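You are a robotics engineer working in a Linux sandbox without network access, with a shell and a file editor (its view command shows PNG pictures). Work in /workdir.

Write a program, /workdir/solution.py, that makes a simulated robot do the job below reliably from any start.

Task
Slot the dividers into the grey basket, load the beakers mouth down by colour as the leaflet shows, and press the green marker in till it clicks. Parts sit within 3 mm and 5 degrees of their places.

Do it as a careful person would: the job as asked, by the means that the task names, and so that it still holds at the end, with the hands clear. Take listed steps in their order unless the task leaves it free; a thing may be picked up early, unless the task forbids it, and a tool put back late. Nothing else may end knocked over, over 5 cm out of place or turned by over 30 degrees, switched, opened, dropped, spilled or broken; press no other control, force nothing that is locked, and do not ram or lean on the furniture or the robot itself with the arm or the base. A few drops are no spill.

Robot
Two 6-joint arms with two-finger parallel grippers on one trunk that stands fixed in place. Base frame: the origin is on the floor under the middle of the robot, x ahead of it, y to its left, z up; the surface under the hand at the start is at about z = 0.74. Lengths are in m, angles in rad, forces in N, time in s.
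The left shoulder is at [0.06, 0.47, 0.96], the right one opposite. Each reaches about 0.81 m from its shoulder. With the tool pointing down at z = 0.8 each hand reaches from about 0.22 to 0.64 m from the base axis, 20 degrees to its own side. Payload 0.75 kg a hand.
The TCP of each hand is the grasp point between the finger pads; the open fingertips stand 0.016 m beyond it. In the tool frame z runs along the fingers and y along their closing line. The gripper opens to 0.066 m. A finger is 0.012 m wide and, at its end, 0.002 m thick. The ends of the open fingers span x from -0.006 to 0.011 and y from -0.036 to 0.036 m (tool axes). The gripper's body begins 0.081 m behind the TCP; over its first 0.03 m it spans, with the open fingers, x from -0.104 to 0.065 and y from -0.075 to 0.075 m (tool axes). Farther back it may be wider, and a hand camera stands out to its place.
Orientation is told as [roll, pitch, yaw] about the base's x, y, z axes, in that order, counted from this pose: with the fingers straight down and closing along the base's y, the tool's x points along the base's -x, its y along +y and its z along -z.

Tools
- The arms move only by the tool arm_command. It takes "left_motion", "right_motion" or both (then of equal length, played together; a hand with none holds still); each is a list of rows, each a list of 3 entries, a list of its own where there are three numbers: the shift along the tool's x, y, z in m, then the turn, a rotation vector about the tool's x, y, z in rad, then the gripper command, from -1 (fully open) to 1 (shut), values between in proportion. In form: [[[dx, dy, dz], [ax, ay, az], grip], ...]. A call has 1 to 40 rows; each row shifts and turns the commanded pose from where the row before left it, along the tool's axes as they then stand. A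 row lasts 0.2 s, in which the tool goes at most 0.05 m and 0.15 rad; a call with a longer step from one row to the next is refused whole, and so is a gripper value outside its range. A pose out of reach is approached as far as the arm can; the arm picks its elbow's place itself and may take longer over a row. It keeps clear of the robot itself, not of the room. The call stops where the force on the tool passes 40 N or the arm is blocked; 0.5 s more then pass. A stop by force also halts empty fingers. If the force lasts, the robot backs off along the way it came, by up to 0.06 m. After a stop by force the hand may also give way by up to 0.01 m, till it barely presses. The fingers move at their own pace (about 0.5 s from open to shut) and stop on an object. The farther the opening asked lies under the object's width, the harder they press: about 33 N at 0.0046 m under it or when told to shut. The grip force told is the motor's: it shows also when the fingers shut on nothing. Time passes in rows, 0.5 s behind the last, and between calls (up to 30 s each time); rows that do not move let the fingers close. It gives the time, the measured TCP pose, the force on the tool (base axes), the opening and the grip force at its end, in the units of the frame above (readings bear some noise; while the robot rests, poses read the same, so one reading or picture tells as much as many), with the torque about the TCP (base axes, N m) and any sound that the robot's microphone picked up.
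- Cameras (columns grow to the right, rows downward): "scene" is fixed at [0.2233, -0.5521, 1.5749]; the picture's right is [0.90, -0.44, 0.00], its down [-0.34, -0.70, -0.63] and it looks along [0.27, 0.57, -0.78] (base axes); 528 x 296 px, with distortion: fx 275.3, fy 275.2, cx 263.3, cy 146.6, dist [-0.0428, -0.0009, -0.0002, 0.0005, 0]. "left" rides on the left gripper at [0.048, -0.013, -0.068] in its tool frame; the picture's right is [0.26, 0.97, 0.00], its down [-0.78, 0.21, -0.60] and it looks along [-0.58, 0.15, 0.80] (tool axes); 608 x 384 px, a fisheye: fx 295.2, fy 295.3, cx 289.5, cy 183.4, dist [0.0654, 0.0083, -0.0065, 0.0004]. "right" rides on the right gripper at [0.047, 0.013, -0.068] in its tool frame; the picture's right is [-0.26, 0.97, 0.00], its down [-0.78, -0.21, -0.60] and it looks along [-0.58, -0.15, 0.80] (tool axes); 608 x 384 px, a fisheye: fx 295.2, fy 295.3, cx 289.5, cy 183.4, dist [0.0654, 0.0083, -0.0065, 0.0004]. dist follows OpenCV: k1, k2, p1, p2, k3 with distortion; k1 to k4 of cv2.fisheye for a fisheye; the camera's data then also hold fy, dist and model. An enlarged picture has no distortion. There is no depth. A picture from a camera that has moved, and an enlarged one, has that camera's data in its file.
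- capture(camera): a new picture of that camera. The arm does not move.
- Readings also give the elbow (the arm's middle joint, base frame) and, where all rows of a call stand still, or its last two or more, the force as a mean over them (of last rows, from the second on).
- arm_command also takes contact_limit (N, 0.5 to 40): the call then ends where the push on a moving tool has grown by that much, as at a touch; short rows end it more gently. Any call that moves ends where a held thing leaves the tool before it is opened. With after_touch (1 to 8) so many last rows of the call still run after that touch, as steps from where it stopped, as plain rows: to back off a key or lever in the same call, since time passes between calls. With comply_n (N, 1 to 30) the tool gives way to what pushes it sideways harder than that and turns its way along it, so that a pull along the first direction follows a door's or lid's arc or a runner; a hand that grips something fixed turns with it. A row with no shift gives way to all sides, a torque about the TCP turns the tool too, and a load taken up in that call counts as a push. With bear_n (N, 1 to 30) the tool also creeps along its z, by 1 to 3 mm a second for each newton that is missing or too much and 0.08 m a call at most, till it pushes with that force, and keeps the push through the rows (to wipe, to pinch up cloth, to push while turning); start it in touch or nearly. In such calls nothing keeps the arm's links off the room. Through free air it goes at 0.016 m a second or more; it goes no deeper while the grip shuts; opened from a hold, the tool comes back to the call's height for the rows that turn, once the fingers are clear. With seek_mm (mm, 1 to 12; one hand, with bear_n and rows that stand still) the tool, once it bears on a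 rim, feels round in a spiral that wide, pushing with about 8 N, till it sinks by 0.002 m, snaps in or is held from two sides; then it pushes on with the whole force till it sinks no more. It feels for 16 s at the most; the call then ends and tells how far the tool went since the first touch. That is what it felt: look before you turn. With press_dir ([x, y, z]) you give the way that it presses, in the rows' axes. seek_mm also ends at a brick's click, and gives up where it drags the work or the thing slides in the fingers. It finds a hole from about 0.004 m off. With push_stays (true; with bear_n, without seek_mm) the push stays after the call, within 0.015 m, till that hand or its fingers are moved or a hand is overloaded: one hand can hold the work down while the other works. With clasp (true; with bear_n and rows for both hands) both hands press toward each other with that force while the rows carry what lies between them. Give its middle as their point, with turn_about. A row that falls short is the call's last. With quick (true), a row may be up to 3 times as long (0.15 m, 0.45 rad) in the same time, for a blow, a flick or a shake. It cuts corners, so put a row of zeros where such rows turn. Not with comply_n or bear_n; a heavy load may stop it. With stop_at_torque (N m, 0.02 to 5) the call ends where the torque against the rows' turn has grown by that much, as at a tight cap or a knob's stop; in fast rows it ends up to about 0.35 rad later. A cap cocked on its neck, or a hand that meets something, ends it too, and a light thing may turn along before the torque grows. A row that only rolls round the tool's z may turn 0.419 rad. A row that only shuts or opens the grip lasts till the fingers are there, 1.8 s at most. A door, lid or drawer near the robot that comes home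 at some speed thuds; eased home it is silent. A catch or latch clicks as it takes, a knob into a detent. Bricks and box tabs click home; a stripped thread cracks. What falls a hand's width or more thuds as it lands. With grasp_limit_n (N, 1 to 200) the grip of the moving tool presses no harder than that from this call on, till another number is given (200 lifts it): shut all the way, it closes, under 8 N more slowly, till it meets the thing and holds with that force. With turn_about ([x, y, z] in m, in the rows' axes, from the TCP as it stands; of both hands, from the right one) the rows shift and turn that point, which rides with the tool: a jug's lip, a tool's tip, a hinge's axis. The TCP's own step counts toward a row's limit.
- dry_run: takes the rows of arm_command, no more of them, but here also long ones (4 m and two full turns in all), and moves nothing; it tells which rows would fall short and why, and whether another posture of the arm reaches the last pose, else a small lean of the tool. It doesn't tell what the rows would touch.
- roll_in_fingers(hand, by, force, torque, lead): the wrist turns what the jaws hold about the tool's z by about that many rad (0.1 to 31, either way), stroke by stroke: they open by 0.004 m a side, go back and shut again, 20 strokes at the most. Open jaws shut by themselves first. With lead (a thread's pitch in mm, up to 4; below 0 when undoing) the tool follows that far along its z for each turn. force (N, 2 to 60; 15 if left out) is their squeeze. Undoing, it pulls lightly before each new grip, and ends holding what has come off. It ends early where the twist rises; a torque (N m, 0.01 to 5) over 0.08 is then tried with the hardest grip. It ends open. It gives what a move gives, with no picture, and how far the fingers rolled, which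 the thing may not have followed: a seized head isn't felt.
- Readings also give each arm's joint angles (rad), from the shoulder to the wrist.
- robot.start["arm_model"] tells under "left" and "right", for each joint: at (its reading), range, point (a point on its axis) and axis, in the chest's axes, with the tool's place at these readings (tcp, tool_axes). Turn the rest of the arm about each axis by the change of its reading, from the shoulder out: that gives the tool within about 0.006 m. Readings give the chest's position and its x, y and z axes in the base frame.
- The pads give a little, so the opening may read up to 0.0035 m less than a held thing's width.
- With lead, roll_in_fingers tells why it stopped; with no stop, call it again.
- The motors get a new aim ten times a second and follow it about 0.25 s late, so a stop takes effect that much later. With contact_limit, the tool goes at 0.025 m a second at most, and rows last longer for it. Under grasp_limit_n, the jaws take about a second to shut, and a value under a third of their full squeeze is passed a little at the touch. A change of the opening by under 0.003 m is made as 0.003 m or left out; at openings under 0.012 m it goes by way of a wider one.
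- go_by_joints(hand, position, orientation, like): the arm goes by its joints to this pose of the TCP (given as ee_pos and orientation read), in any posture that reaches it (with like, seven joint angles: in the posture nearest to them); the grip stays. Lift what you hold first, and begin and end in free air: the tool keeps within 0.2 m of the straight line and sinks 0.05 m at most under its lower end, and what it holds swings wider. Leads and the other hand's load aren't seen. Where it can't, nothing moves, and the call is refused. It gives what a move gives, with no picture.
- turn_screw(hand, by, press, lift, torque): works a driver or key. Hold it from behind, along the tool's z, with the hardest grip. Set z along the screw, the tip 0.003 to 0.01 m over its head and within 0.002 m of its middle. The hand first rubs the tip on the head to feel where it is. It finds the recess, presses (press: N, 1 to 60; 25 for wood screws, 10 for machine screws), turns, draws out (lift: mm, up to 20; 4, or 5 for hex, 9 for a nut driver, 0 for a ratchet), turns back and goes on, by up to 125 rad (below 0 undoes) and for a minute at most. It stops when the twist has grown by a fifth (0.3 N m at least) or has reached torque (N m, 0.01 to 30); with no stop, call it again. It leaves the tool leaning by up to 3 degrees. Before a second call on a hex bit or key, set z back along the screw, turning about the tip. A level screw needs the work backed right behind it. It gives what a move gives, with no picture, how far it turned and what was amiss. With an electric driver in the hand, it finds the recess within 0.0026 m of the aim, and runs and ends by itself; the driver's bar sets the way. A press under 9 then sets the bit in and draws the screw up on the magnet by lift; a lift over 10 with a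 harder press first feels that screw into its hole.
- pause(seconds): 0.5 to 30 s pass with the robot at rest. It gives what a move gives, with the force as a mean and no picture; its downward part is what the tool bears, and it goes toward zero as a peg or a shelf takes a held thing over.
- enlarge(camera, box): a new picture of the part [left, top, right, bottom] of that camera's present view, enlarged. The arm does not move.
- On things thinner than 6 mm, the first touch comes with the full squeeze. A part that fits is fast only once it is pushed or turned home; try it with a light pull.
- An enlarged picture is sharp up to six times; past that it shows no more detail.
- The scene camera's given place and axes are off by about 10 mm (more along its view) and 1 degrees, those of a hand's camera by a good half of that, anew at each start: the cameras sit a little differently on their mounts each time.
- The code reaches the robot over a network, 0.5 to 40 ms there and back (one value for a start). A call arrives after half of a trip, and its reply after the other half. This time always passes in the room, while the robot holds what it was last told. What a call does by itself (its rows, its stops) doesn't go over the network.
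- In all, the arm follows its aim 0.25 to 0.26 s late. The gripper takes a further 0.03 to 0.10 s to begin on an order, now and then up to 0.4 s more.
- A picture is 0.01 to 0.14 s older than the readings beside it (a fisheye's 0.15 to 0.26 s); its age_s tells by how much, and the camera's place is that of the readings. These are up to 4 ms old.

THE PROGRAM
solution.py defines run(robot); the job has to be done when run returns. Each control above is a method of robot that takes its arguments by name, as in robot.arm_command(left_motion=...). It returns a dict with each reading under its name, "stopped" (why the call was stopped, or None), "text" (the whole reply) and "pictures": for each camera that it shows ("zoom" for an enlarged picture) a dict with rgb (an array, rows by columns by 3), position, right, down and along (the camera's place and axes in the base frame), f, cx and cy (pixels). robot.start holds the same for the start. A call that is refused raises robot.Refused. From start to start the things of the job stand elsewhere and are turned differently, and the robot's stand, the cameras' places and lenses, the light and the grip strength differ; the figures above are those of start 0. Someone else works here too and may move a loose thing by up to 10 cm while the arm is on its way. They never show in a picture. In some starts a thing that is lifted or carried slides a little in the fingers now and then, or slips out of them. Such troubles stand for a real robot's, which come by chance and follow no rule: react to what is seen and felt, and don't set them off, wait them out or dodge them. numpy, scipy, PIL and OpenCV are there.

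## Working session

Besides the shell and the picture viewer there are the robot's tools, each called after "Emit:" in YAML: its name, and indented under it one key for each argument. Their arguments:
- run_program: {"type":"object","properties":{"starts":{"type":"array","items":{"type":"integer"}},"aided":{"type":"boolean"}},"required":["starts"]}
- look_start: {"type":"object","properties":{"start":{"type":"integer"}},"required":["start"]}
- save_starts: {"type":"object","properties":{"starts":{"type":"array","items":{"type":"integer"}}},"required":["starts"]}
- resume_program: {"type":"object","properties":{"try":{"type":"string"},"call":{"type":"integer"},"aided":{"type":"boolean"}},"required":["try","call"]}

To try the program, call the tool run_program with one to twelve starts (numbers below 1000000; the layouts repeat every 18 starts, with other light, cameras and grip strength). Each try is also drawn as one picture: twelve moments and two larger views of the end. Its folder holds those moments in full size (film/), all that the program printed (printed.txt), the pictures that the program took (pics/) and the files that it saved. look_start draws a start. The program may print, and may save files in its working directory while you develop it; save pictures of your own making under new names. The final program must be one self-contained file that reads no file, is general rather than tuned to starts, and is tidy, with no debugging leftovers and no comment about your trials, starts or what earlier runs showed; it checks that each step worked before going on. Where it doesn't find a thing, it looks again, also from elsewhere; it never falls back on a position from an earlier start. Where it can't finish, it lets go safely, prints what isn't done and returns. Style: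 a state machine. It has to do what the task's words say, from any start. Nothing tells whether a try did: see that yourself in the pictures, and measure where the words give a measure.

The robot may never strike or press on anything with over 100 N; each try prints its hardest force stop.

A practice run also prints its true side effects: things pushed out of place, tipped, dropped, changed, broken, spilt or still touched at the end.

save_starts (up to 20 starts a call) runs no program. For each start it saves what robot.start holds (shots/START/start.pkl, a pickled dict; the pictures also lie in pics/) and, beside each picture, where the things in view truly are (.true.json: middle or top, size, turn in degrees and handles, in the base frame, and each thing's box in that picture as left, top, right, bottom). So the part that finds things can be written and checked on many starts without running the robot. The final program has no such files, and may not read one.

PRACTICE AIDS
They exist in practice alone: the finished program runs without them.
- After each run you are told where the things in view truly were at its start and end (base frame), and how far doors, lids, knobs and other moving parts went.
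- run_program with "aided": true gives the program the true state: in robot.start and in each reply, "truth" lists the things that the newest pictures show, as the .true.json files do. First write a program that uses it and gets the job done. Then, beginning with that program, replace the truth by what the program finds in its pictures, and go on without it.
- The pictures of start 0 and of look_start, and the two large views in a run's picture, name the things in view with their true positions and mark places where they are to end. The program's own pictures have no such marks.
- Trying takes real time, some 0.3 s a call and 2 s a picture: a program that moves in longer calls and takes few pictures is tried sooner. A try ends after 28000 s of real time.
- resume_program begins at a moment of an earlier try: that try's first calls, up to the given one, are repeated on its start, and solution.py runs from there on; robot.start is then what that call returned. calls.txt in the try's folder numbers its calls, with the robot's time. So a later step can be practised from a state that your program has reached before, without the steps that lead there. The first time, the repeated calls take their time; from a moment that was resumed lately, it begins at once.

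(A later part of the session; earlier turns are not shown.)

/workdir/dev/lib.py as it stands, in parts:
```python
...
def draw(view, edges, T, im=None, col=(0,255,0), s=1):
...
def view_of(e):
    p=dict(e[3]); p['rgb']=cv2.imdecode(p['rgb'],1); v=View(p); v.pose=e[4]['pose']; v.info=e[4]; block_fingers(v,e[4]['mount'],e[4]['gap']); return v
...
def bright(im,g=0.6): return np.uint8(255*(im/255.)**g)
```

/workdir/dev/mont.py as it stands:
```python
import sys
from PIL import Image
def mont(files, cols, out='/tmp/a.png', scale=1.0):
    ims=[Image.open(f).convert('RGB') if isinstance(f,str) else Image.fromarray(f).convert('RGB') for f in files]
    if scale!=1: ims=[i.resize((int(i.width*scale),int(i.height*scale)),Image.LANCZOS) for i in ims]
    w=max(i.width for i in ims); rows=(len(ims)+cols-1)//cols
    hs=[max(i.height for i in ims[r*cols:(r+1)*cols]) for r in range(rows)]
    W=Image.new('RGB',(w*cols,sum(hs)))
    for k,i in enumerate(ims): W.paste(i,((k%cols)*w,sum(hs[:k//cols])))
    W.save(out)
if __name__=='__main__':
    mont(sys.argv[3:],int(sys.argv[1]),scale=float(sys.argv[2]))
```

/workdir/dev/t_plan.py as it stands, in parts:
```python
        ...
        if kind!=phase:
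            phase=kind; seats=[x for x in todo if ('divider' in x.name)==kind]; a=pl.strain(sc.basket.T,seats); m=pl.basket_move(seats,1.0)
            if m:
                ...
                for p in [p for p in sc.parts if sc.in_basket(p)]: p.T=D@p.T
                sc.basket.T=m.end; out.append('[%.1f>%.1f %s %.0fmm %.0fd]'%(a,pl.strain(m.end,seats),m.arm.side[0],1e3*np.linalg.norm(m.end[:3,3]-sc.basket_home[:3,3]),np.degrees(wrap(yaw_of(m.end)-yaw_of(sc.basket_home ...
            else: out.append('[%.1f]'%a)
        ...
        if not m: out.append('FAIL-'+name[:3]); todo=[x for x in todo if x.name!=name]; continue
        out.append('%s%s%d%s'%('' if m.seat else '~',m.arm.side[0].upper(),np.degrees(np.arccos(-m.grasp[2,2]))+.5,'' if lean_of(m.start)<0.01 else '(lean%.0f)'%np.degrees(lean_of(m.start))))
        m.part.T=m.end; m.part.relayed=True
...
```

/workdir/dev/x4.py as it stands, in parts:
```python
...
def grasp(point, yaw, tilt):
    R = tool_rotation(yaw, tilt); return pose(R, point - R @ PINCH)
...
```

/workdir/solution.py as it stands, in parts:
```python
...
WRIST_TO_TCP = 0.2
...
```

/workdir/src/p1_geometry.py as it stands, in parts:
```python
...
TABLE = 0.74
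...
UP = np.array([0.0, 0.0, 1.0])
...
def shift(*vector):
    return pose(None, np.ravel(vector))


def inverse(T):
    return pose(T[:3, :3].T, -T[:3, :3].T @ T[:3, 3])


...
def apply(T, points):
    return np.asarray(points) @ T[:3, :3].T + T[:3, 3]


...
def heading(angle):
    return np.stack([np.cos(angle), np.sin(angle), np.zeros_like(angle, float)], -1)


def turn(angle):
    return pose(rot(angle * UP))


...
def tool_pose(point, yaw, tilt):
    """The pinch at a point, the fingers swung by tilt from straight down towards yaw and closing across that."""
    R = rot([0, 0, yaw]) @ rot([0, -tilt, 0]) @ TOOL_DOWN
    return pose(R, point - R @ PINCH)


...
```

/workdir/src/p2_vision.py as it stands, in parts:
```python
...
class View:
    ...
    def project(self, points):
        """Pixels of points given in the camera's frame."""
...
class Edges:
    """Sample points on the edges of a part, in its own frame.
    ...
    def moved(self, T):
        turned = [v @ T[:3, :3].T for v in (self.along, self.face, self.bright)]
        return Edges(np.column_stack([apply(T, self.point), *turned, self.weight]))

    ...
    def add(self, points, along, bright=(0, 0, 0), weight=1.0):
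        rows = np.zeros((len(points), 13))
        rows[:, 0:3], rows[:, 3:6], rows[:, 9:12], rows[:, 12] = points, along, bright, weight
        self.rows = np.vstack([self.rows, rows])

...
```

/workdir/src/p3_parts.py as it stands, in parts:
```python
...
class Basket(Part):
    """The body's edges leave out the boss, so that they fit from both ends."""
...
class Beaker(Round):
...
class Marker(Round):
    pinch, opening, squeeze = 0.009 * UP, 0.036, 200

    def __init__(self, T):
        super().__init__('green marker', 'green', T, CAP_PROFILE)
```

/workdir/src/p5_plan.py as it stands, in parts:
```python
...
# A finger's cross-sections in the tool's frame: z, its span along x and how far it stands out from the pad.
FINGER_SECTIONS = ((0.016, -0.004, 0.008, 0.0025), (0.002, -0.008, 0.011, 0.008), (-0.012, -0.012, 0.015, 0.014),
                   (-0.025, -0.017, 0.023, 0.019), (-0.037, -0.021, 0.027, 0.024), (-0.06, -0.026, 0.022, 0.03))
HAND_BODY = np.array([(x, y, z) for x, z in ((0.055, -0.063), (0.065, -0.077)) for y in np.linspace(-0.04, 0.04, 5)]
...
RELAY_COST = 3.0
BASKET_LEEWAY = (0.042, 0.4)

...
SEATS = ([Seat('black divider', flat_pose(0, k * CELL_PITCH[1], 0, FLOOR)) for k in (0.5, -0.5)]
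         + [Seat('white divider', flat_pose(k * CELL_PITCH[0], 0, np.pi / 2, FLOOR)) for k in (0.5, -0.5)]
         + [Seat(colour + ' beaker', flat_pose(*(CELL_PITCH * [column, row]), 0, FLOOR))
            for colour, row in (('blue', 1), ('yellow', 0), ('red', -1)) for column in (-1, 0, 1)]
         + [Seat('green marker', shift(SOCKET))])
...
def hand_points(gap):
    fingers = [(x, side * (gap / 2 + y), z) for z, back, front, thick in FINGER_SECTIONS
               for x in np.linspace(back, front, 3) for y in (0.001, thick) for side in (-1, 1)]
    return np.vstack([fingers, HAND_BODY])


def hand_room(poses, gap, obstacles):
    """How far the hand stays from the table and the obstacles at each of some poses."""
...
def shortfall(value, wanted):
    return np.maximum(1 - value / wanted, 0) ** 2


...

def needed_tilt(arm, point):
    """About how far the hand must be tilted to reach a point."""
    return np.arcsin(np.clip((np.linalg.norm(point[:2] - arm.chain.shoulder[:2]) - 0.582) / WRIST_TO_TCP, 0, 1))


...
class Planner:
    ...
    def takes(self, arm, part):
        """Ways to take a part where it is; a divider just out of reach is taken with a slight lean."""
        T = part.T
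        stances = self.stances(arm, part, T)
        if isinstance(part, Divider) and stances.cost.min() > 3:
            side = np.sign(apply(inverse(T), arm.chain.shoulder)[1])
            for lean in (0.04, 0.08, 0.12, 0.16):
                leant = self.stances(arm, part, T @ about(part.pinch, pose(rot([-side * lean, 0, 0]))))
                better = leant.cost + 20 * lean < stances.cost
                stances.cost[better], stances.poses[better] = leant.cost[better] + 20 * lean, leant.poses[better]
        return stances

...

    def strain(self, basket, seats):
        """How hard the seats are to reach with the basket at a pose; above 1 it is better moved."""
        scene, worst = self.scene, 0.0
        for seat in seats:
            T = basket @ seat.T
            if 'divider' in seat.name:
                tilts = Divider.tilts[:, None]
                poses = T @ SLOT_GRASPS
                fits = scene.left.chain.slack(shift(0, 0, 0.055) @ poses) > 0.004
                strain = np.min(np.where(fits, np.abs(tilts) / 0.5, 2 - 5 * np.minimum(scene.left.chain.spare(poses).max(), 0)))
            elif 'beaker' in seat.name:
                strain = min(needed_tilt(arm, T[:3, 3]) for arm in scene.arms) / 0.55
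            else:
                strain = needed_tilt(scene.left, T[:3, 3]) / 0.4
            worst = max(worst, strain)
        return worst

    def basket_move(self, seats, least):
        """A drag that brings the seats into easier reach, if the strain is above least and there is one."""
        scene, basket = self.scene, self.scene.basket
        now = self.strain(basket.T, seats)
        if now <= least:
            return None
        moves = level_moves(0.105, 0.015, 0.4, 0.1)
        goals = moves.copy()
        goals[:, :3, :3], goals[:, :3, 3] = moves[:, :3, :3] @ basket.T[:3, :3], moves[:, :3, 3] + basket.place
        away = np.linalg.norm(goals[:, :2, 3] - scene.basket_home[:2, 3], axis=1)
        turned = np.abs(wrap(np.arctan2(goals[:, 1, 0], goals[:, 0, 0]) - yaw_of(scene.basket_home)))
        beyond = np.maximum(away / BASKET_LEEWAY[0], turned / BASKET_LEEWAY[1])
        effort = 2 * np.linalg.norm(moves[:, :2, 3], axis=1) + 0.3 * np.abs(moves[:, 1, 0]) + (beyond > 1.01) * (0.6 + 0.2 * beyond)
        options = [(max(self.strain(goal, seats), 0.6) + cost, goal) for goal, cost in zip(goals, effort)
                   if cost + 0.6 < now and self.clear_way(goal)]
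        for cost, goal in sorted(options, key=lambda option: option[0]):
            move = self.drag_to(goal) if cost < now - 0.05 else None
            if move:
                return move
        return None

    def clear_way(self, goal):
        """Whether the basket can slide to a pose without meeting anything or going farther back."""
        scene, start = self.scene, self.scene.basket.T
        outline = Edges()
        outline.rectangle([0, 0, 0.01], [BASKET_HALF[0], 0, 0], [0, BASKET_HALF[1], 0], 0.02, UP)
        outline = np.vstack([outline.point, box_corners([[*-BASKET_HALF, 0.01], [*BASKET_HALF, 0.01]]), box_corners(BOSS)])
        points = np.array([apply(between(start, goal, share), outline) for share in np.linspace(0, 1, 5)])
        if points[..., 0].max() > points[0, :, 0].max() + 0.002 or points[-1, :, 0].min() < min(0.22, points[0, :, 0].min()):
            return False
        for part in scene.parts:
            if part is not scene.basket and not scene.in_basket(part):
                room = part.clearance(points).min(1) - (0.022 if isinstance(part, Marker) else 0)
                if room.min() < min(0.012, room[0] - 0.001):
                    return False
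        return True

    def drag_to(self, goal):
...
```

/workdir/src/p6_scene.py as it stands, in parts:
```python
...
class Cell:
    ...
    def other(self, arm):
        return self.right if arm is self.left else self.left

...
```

```bash
cd /workdir && python3 - <<'E'
p='src/p5_plan.py'; s=open(p).read()
s=s.replace('''FINGER_SECTIONS = ((0.016, -0.004, 0.008, 0.0025), (0.002, -0.008, 0.011, 0.008), (-0.012, -0.012, 0.015, 0.014),
                   (-0.025, -0.017, 0.023, 0.019), (-0.037, -0.021, 0.027, 0.024), (-0.06, -0.026, 0.022, 0.03))''',
'''FINGER_SECTIONS = ((0.016, -0.004, 0.008, 0.0025), (0.002, -0.007, 0.011, 0.008), (-0.012, -0.011, 0.015, 0.014),
                   (-0.025, -0.016, 0.023, 0.019), (-0.037, -0.020, 0.027, 0.024), (-0.06, -0.026, 0.022, 0.03))''')
s=s.replace("for y in (0.001, thick) for side","for y in (thick / 6, thick / 2, thick) for side")
s=s.replace("for lean in (0.04, 0.08, 0.12, 0.16):","for lean in np.arange(1, 10) * 0.03:")
a=s.index("    def strain(self, basket, seats):"); b=s.index("        for cost, goal in sorted(options")
s=s[:a]+'''    def strains(self, baskets, seats):
        """How hard the seats are to reach with the basket at each of some poses; above 1 it is better moved."""
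        left, worst = self.scene.left.chain, np.zeros(len(baskets))
        for seat in seats:
            if 'beaker' in seat.name:
                strain = np.min([needed_tilt(arm, (baskets @ seat.T)[:, :3, 3]) for arm in self.scene.arms], 0) / 0.55
            else:
                poses = baskets[:, None] @ seat_grasps(seat)
                slack = np.minimum(left.slack(poses) - 0.008, left.slack(shift(0, 0, 0.055) @ poses) - 0.002)
                tilt = np.arccos(np.clip(-poses[..., 2, 2], -1, 1))
                strain = np.where(slack > 0, tilt / 0.5 + 0.5 * shortfall(slack, 0.015), 3 - 5 * np.maximum(slack, -0.2)).min(1)
            worst = np.maximum(worst, strain)
        return worst

    def basket_move(self, seats, least):
        """A drag that brings the seats into easier reach, if their strain is above least and there is one."""
        start, home = self.scene.basket.T, self.scene.basket_home
        now = self.strains(start[None], seats)[0]
        if now <= least:
            return None
        shifts = [(0, 0)] + list(itertools.product((0.022, BASKET_LEEWAY[0], 0.07, 0.1, 0.14), np.arange(16) * np.pi / 8))
        ways = np.array([(*way, angle) for way in shifts for angle in np.arange(-6, 7) * BASKET_LEEWAY[1] / 4])
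        goals = np.array([shift(length * heading(way)) @ home @ turn(angle) for length, way, angle in ways])
        beyond = np.maximum(ways[:, 0] / BASKET_LEEWAY[0], np.abs(ways[:, 2]) / BASKET_LEEWAY[1])
        moves = inverse(start) @ goals
        costs = (np.maximum(self.strains(goals, seats), 0.6) + 2 * np.linalg.norm(moves[:, :2, 3], axis=1)
                 + 0.3 * np.abs(moves[:, 1, 0]) + (beyond > 1.01) * (0.8 + 0.2 * beyond))
        for k in np.argsort(costs)[:np.sum(costs < now - 0.1)]:
            move = self.clear_way(goals[k]) and self.drag_to(goals[k])
            if move:
                return move
        return None

'''+s[s.index("    def clear_way(self, goal):"):]
s=s.replace("np.linalg.norm(point[:2] - arm.chain.shoulder[:2]) - 0.582","np.linalg.norm((points - arm.chain.shoulder)[..., :2], axis=-1) - 0.582").replace("def needed_tilt(arm, point):","def needed_tilt(arm, points):").replace("tilted to reach a point","tilted to reach some points")
s=s.replace('''    return np.arcsin(np.clip((np.linalg.norm((points - arm.chain.shoulder)[..., :2], axis=-1) - 0.582) / WRIST_TO_TCP, 0, 1))
''','''    distance = np.linalg.norm((points - arm.chain.shoulder)[..., :2], axis=-1)
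    return np.arcsin(np.clip((distance - 0.582) / WRIST_TO_TCP, 0, 1))


@functools.cache
def seat_grasps(seat):
    """Tool poses in the basket's frame that hold a divider in its seat, or the marker beside the loaded beakers."""
    kind = Divider if 'divider' in seat.name else Marker
    poses = np.array([seat.T @ turn(angle) @ tool_pose(kind.pinch, 0, tilt) for tilt in kind.tilts for angle in kind.turns])
    basket = shift(TABLE * UP)
    load = [Beaker('red', basket @ other.T) for other in SEATS if 'beaker' in other.name and kind is Marker]
    return poses[hand_room(basket @ poses, kind.opening, load + [Basket(basket)]) > 0.003]
''')
s=s[:s.index("\n\nSLOT_GRASPS")]
s=s.replace("BASKET_LEEWAY = (0.042, 0.4)","BASKET_LEEWAY = (0.042, 0.42)")
open(p,'w').write(s)
p='src/p3_parts.py'; s=open(p).read()
s=s.replace("    pinch, opening, squeeze = 0.009 * UP, 0.036, 200\n","    pinch, opening, squeeze, tilts = 0.0105 * UP, 0.028, 200, np.arange(-10, 16) * 0.05\n")
open(p,'w').write(s)
p='dev/t_plan.py'; s=open(p).read()
s=s.replace("pl.strain(sc.basket.T,seats)","pl.strains(sc.basket.T[None],seats)[0]").replace("pl.strain(m.end,seats)","pl.strains(m.end[None],seats)[0]").replace("np.degrees(np.arccos(-m.grasp[2,2]))+.5","round(np.degrees(np.arcsin(m.grasp[0,2])))")
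open(p,'w').write(s)
E
cd dev; python3 t_plan.py 1 3 15 9 2 17 11 14
```

```text
1 [1.1>0.6 r 22mm 0d] L11 L0 L11 L0 [3.1>0.9 l 42mm 24d] R0 R6 R26 R9 R17 ~R0 L0 R23 ~R0 L0 ~R0 L9 L-14 10s
3 [3.2>0.5 r 42mm 18d] L11 L0 L6 L0 [3.1>0.7 r 70mm 36d] R0 R11 R26 R6 R17 ~R0 L20 R17 R29 ~R0 L20 L-14 8s
15 [3.1>0.4 l 42mm -6d] L9 L0 L11(lean7) L0 [3.1>0.8 l 70mm -6d] ~R11 L0 ~R0 L0 ~R0 L0 ~R0 L0 ~R0 L6 R26 ~R0 L17 R29 R14 L-20 13s
9 [3.3>0.8 l 42mm 24d] L17 L0 L20(lean10) L0 [1.1>0.7 r 42mm 12d] R23 R11 R3 ~R0 L23 R26 R17 ~R0 L14 ~R46 L0 ~R0 L0 L0 11s
2 [0.3] L3 L0 L6 L-3 [0.9] L26 ~R14 L0 ~R0 L0 ~R0 L14 R29 R23 R23 R14 R9 L-14 10s
17 [0.0] L0 L0 L0 L0 [0.8] L23 R23 R17 R20 R11 R3 R9 R0 R0 L-20 7s
11 [3.2>1.6 r 42mm 6d] L29 L9 L26 L9 [0.9] R32 R17 ~R0 L17 R20 R6 ~R0 L3 R11 R0 R26 L0 9s
14 [3.4>1.6 l 42mm -18d] L32 L9 L29 L9 [0.9] R29 ~R0 L17 R17 R17 R6 ~R0 L6 R9 R0 R26 L0 8s
```

```bash
cd /workdir/dev && cat > t_e.py <<'E'
from lib import *
ims=[]
for run,ts in (('011_start12',(138.9,247.8)),('012_start0',(153.5,)),('012_start15',(171.2,))):
    log=load(run); V=[e for e in log if e[0]=='view']
    for t in ts:
        e=min([e for e in V if e[1]=='right'],key=lambda e:abs(e[4]['clock']-t)); l=[x for x in V if x[1]=='left' and x[4]['clock']<e[4]['clock']]
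        l=[x for x in V if x[1]=='left' and x[4]['clock']>e[4]['clock']][0] if '012' in run else l[-1]
        v=view_of(e); E=Edges(); P=hand_points(l[4]['gap']); E.add(P,P*0); ims.append(draw(v,E,inverse(v.pose)@l[4]['tool'],bright(v.rgb).copy(),col=(255,0,0),s=1)); 
        for u in v.project(apply(inverse(v.pose)@l[4]['tool'],P)): cv2.circle(ims[-1],tuple(np.int32(u).tolist()),1,(255,0,0),-1)
mont(ims,2)
E
python3 t_e.py
```

```text
(no output)
```

View /tmp/a.png

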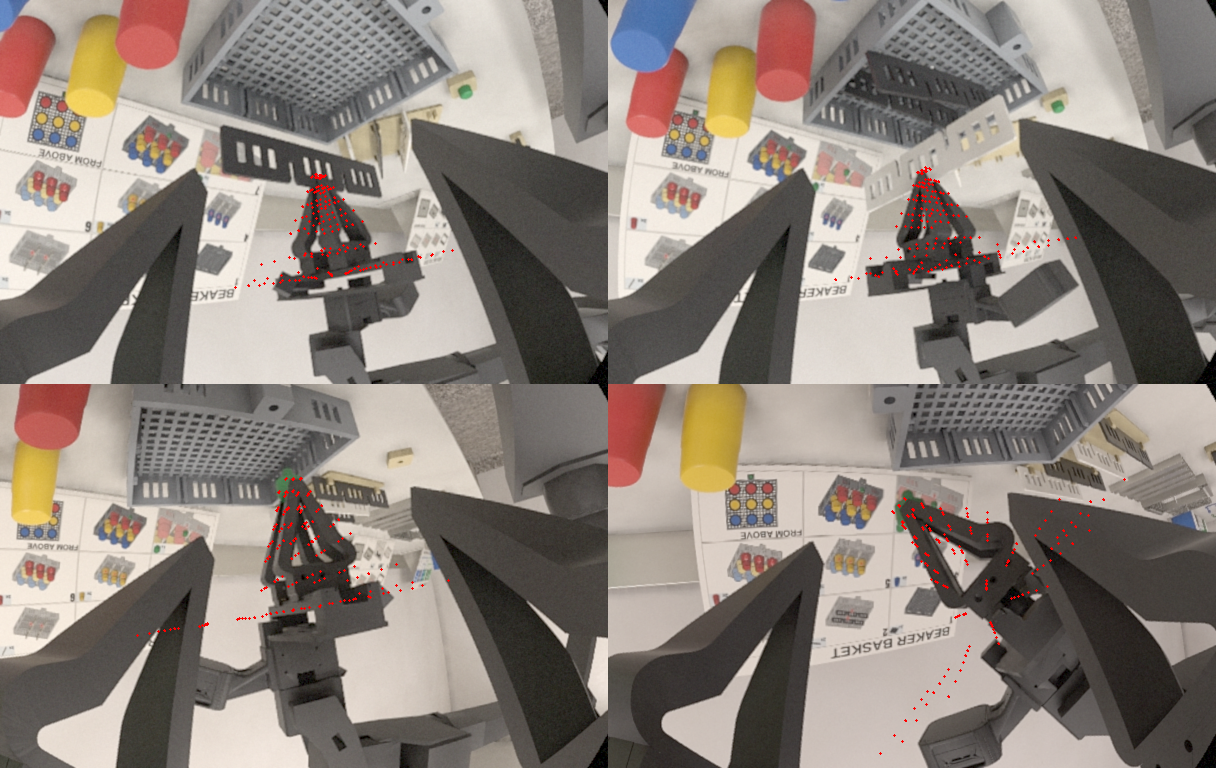

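```bash
cd /workdir && ls -la . src dev && cat build.sh && wc -l src/*.py
```

```text
.:
total 104
drwxr-xr-x  8 agent agent  4096 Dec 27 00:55 .
drwxr-xr-x 22 root  root   4096 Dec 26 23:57 ..
-rwxr-xr-x  1 agent agent   338 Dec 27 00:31 build.sh
drwxr-xr-x  2 agent agent  4096 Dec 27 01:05 dev
drwxr-xr-x  2 agent agent  4096 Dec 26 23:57 pics
drwxr-xr-x 32 agent agent  4096 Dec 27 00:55 runs
drwxr-xr-x 20 agent agent  4096 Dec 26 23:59 shots
-rw-r--r--  1 agent agent 63699 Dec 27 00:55 solution.py
drwxr-xr-x  2 agent agent  4096 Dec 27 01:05 src
drwxr-xr-x  3 agent agent  4096 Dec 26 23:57 start0

dev:
total 716
drwxr-xr-x 2 agent agent   4096 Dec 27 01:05 .
drwxr-xr-x 8 agent agent   4096 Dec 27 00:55 ..
-rw-r--r-- 1 agent agent   3214 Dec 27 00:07 base.py
-rw-r--r-- 1 agent agent    844 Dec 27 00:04 e1.py
-rw-r--r-- 1 agent agent   1075 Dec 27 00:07 e2.py
-rw-r--r-- 1 agent agent   2183 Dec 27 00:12 e3.py
-rw-r--r-- 1 agent agent   1658 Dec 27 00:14 fing.py
-rw-r--r-- 1 agent agent   4126 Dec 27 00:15 fing2.py
-rw-r--r-- 1 agent agent 575537 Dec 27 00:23 kin.pkl
-rw-r--r-- 1 agent agent   1866 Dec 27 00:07 kin.py
-rw-r--r-- 1 agent agent   1291 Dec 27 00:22 lay.py
-rw-r--r-- 1 agent agent   1810 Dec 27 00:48 lib.py
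-rw-r--r-- 1 agent agent   4396 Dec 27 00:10 meas1.py
-rw-r--r-- 1 agent agent   2902 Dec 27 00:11 meas2.py
-rw-r--r-- 1 agent agent   1670 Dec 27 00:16 meas3.py
-rw-r--r-- 1 agent agent    659 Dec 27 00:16 meas4.py
-rw-r--r-- 1 agent agent   1389 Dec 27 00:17 meas5.py
-rw-r--r-- 1 agent agent    657 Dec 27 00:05 mont.py
-rw-r--r-- 1 agent agent   1647 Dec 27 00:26 reach.py
-rw-r--r-- 1 agent agent    892 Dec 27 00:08 st.py
-rw-r--r-- 1 agent agent   1648 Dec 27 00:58 t_b.py
-rw-r--r-- 1 agent agent   1137 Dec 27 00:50 t_b2.py
-rw-r--r-- 1 agent agent   1764 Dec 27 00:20 t_basket.py
-rw-r--r-- 1 agent agent    526 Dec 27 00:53 t_d.py
-rw-r--r-- 1 agent agent    751 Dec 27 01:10 t_e.py
-rw-r--r-- 1 agent agent   1005 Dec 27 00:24 t_fric.py
-rw-r--r-- 1 agent agent   1215 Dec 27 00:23 t_kin.py
-rw-r--r-- 1 agent agent   2249 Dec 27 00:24 t_kin2.py
-rw-r--r-- 1 agent agent   2430 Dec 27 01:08 t_plan.py
-rw-r--r-- 1 agent agent   1713 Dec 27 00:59 t_s.py
-rw-r--r-- 1 agent agent   2375 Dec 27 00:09 vis0.py
-rw-r--r-- 1 agent agent   2242 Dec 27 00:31 wrap.py
-rw-r--r-- 1 agent agent   2249 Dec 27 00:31 x1.py
-rw-r--r-- 1 agent agent   1395 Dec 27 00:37 x2.py
-rw-r--r-- 1 agent agent   7311 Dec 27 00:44 x3.py
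-rw-r--r-- 1 agent agent   4010 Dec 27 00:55 x4.py

src:
total 104
drwxr-xr-x 2 agent agent  4096 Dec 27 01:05 .
drwxr-xr-x 8 agent agent  4096 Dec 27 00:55 ..
-rw-r--r-- 1 agent agent  4103 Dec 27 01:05 p1_geometry.py
-rw-r--r-- 1 agent agent 17208 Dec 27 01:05 p2_vision.py
-rw-r--r-- 1 agent agent 20587 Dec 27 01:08 p3_parts.py
-rw-r--r-- 1 agent agent 19916 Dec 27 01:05 p4_arm.py
-rw-r--r-- 1 agent agent 13343 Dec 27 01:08 p5_plan.py
-rw-r--r-- 1 agent agent  6553 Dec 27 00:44 p6_scene.py
#!/bin/bash
# build.sh            -> final program;  build.sh dev [extra.py] -> with logging (and another run())
cd /workdir
if [ "$1" = dev ]; then cat src/p*.py $2 dev/wrap.py > solution.py
else cat src/p*.py | grep -v -E '^\s*(say|note)\(' > solution.py; fi
python3 -m py_compile solution.py && rm -rf __pycache__ && wc -l solution.py
  146 src/p1_geometry.py
  356 src/p2_vision.py
  393 src/p3_parts.py
  400 src/p4_arm.py
  237 src/p5_plan.py
  139 src/p6_scene.py
 1671 total
```

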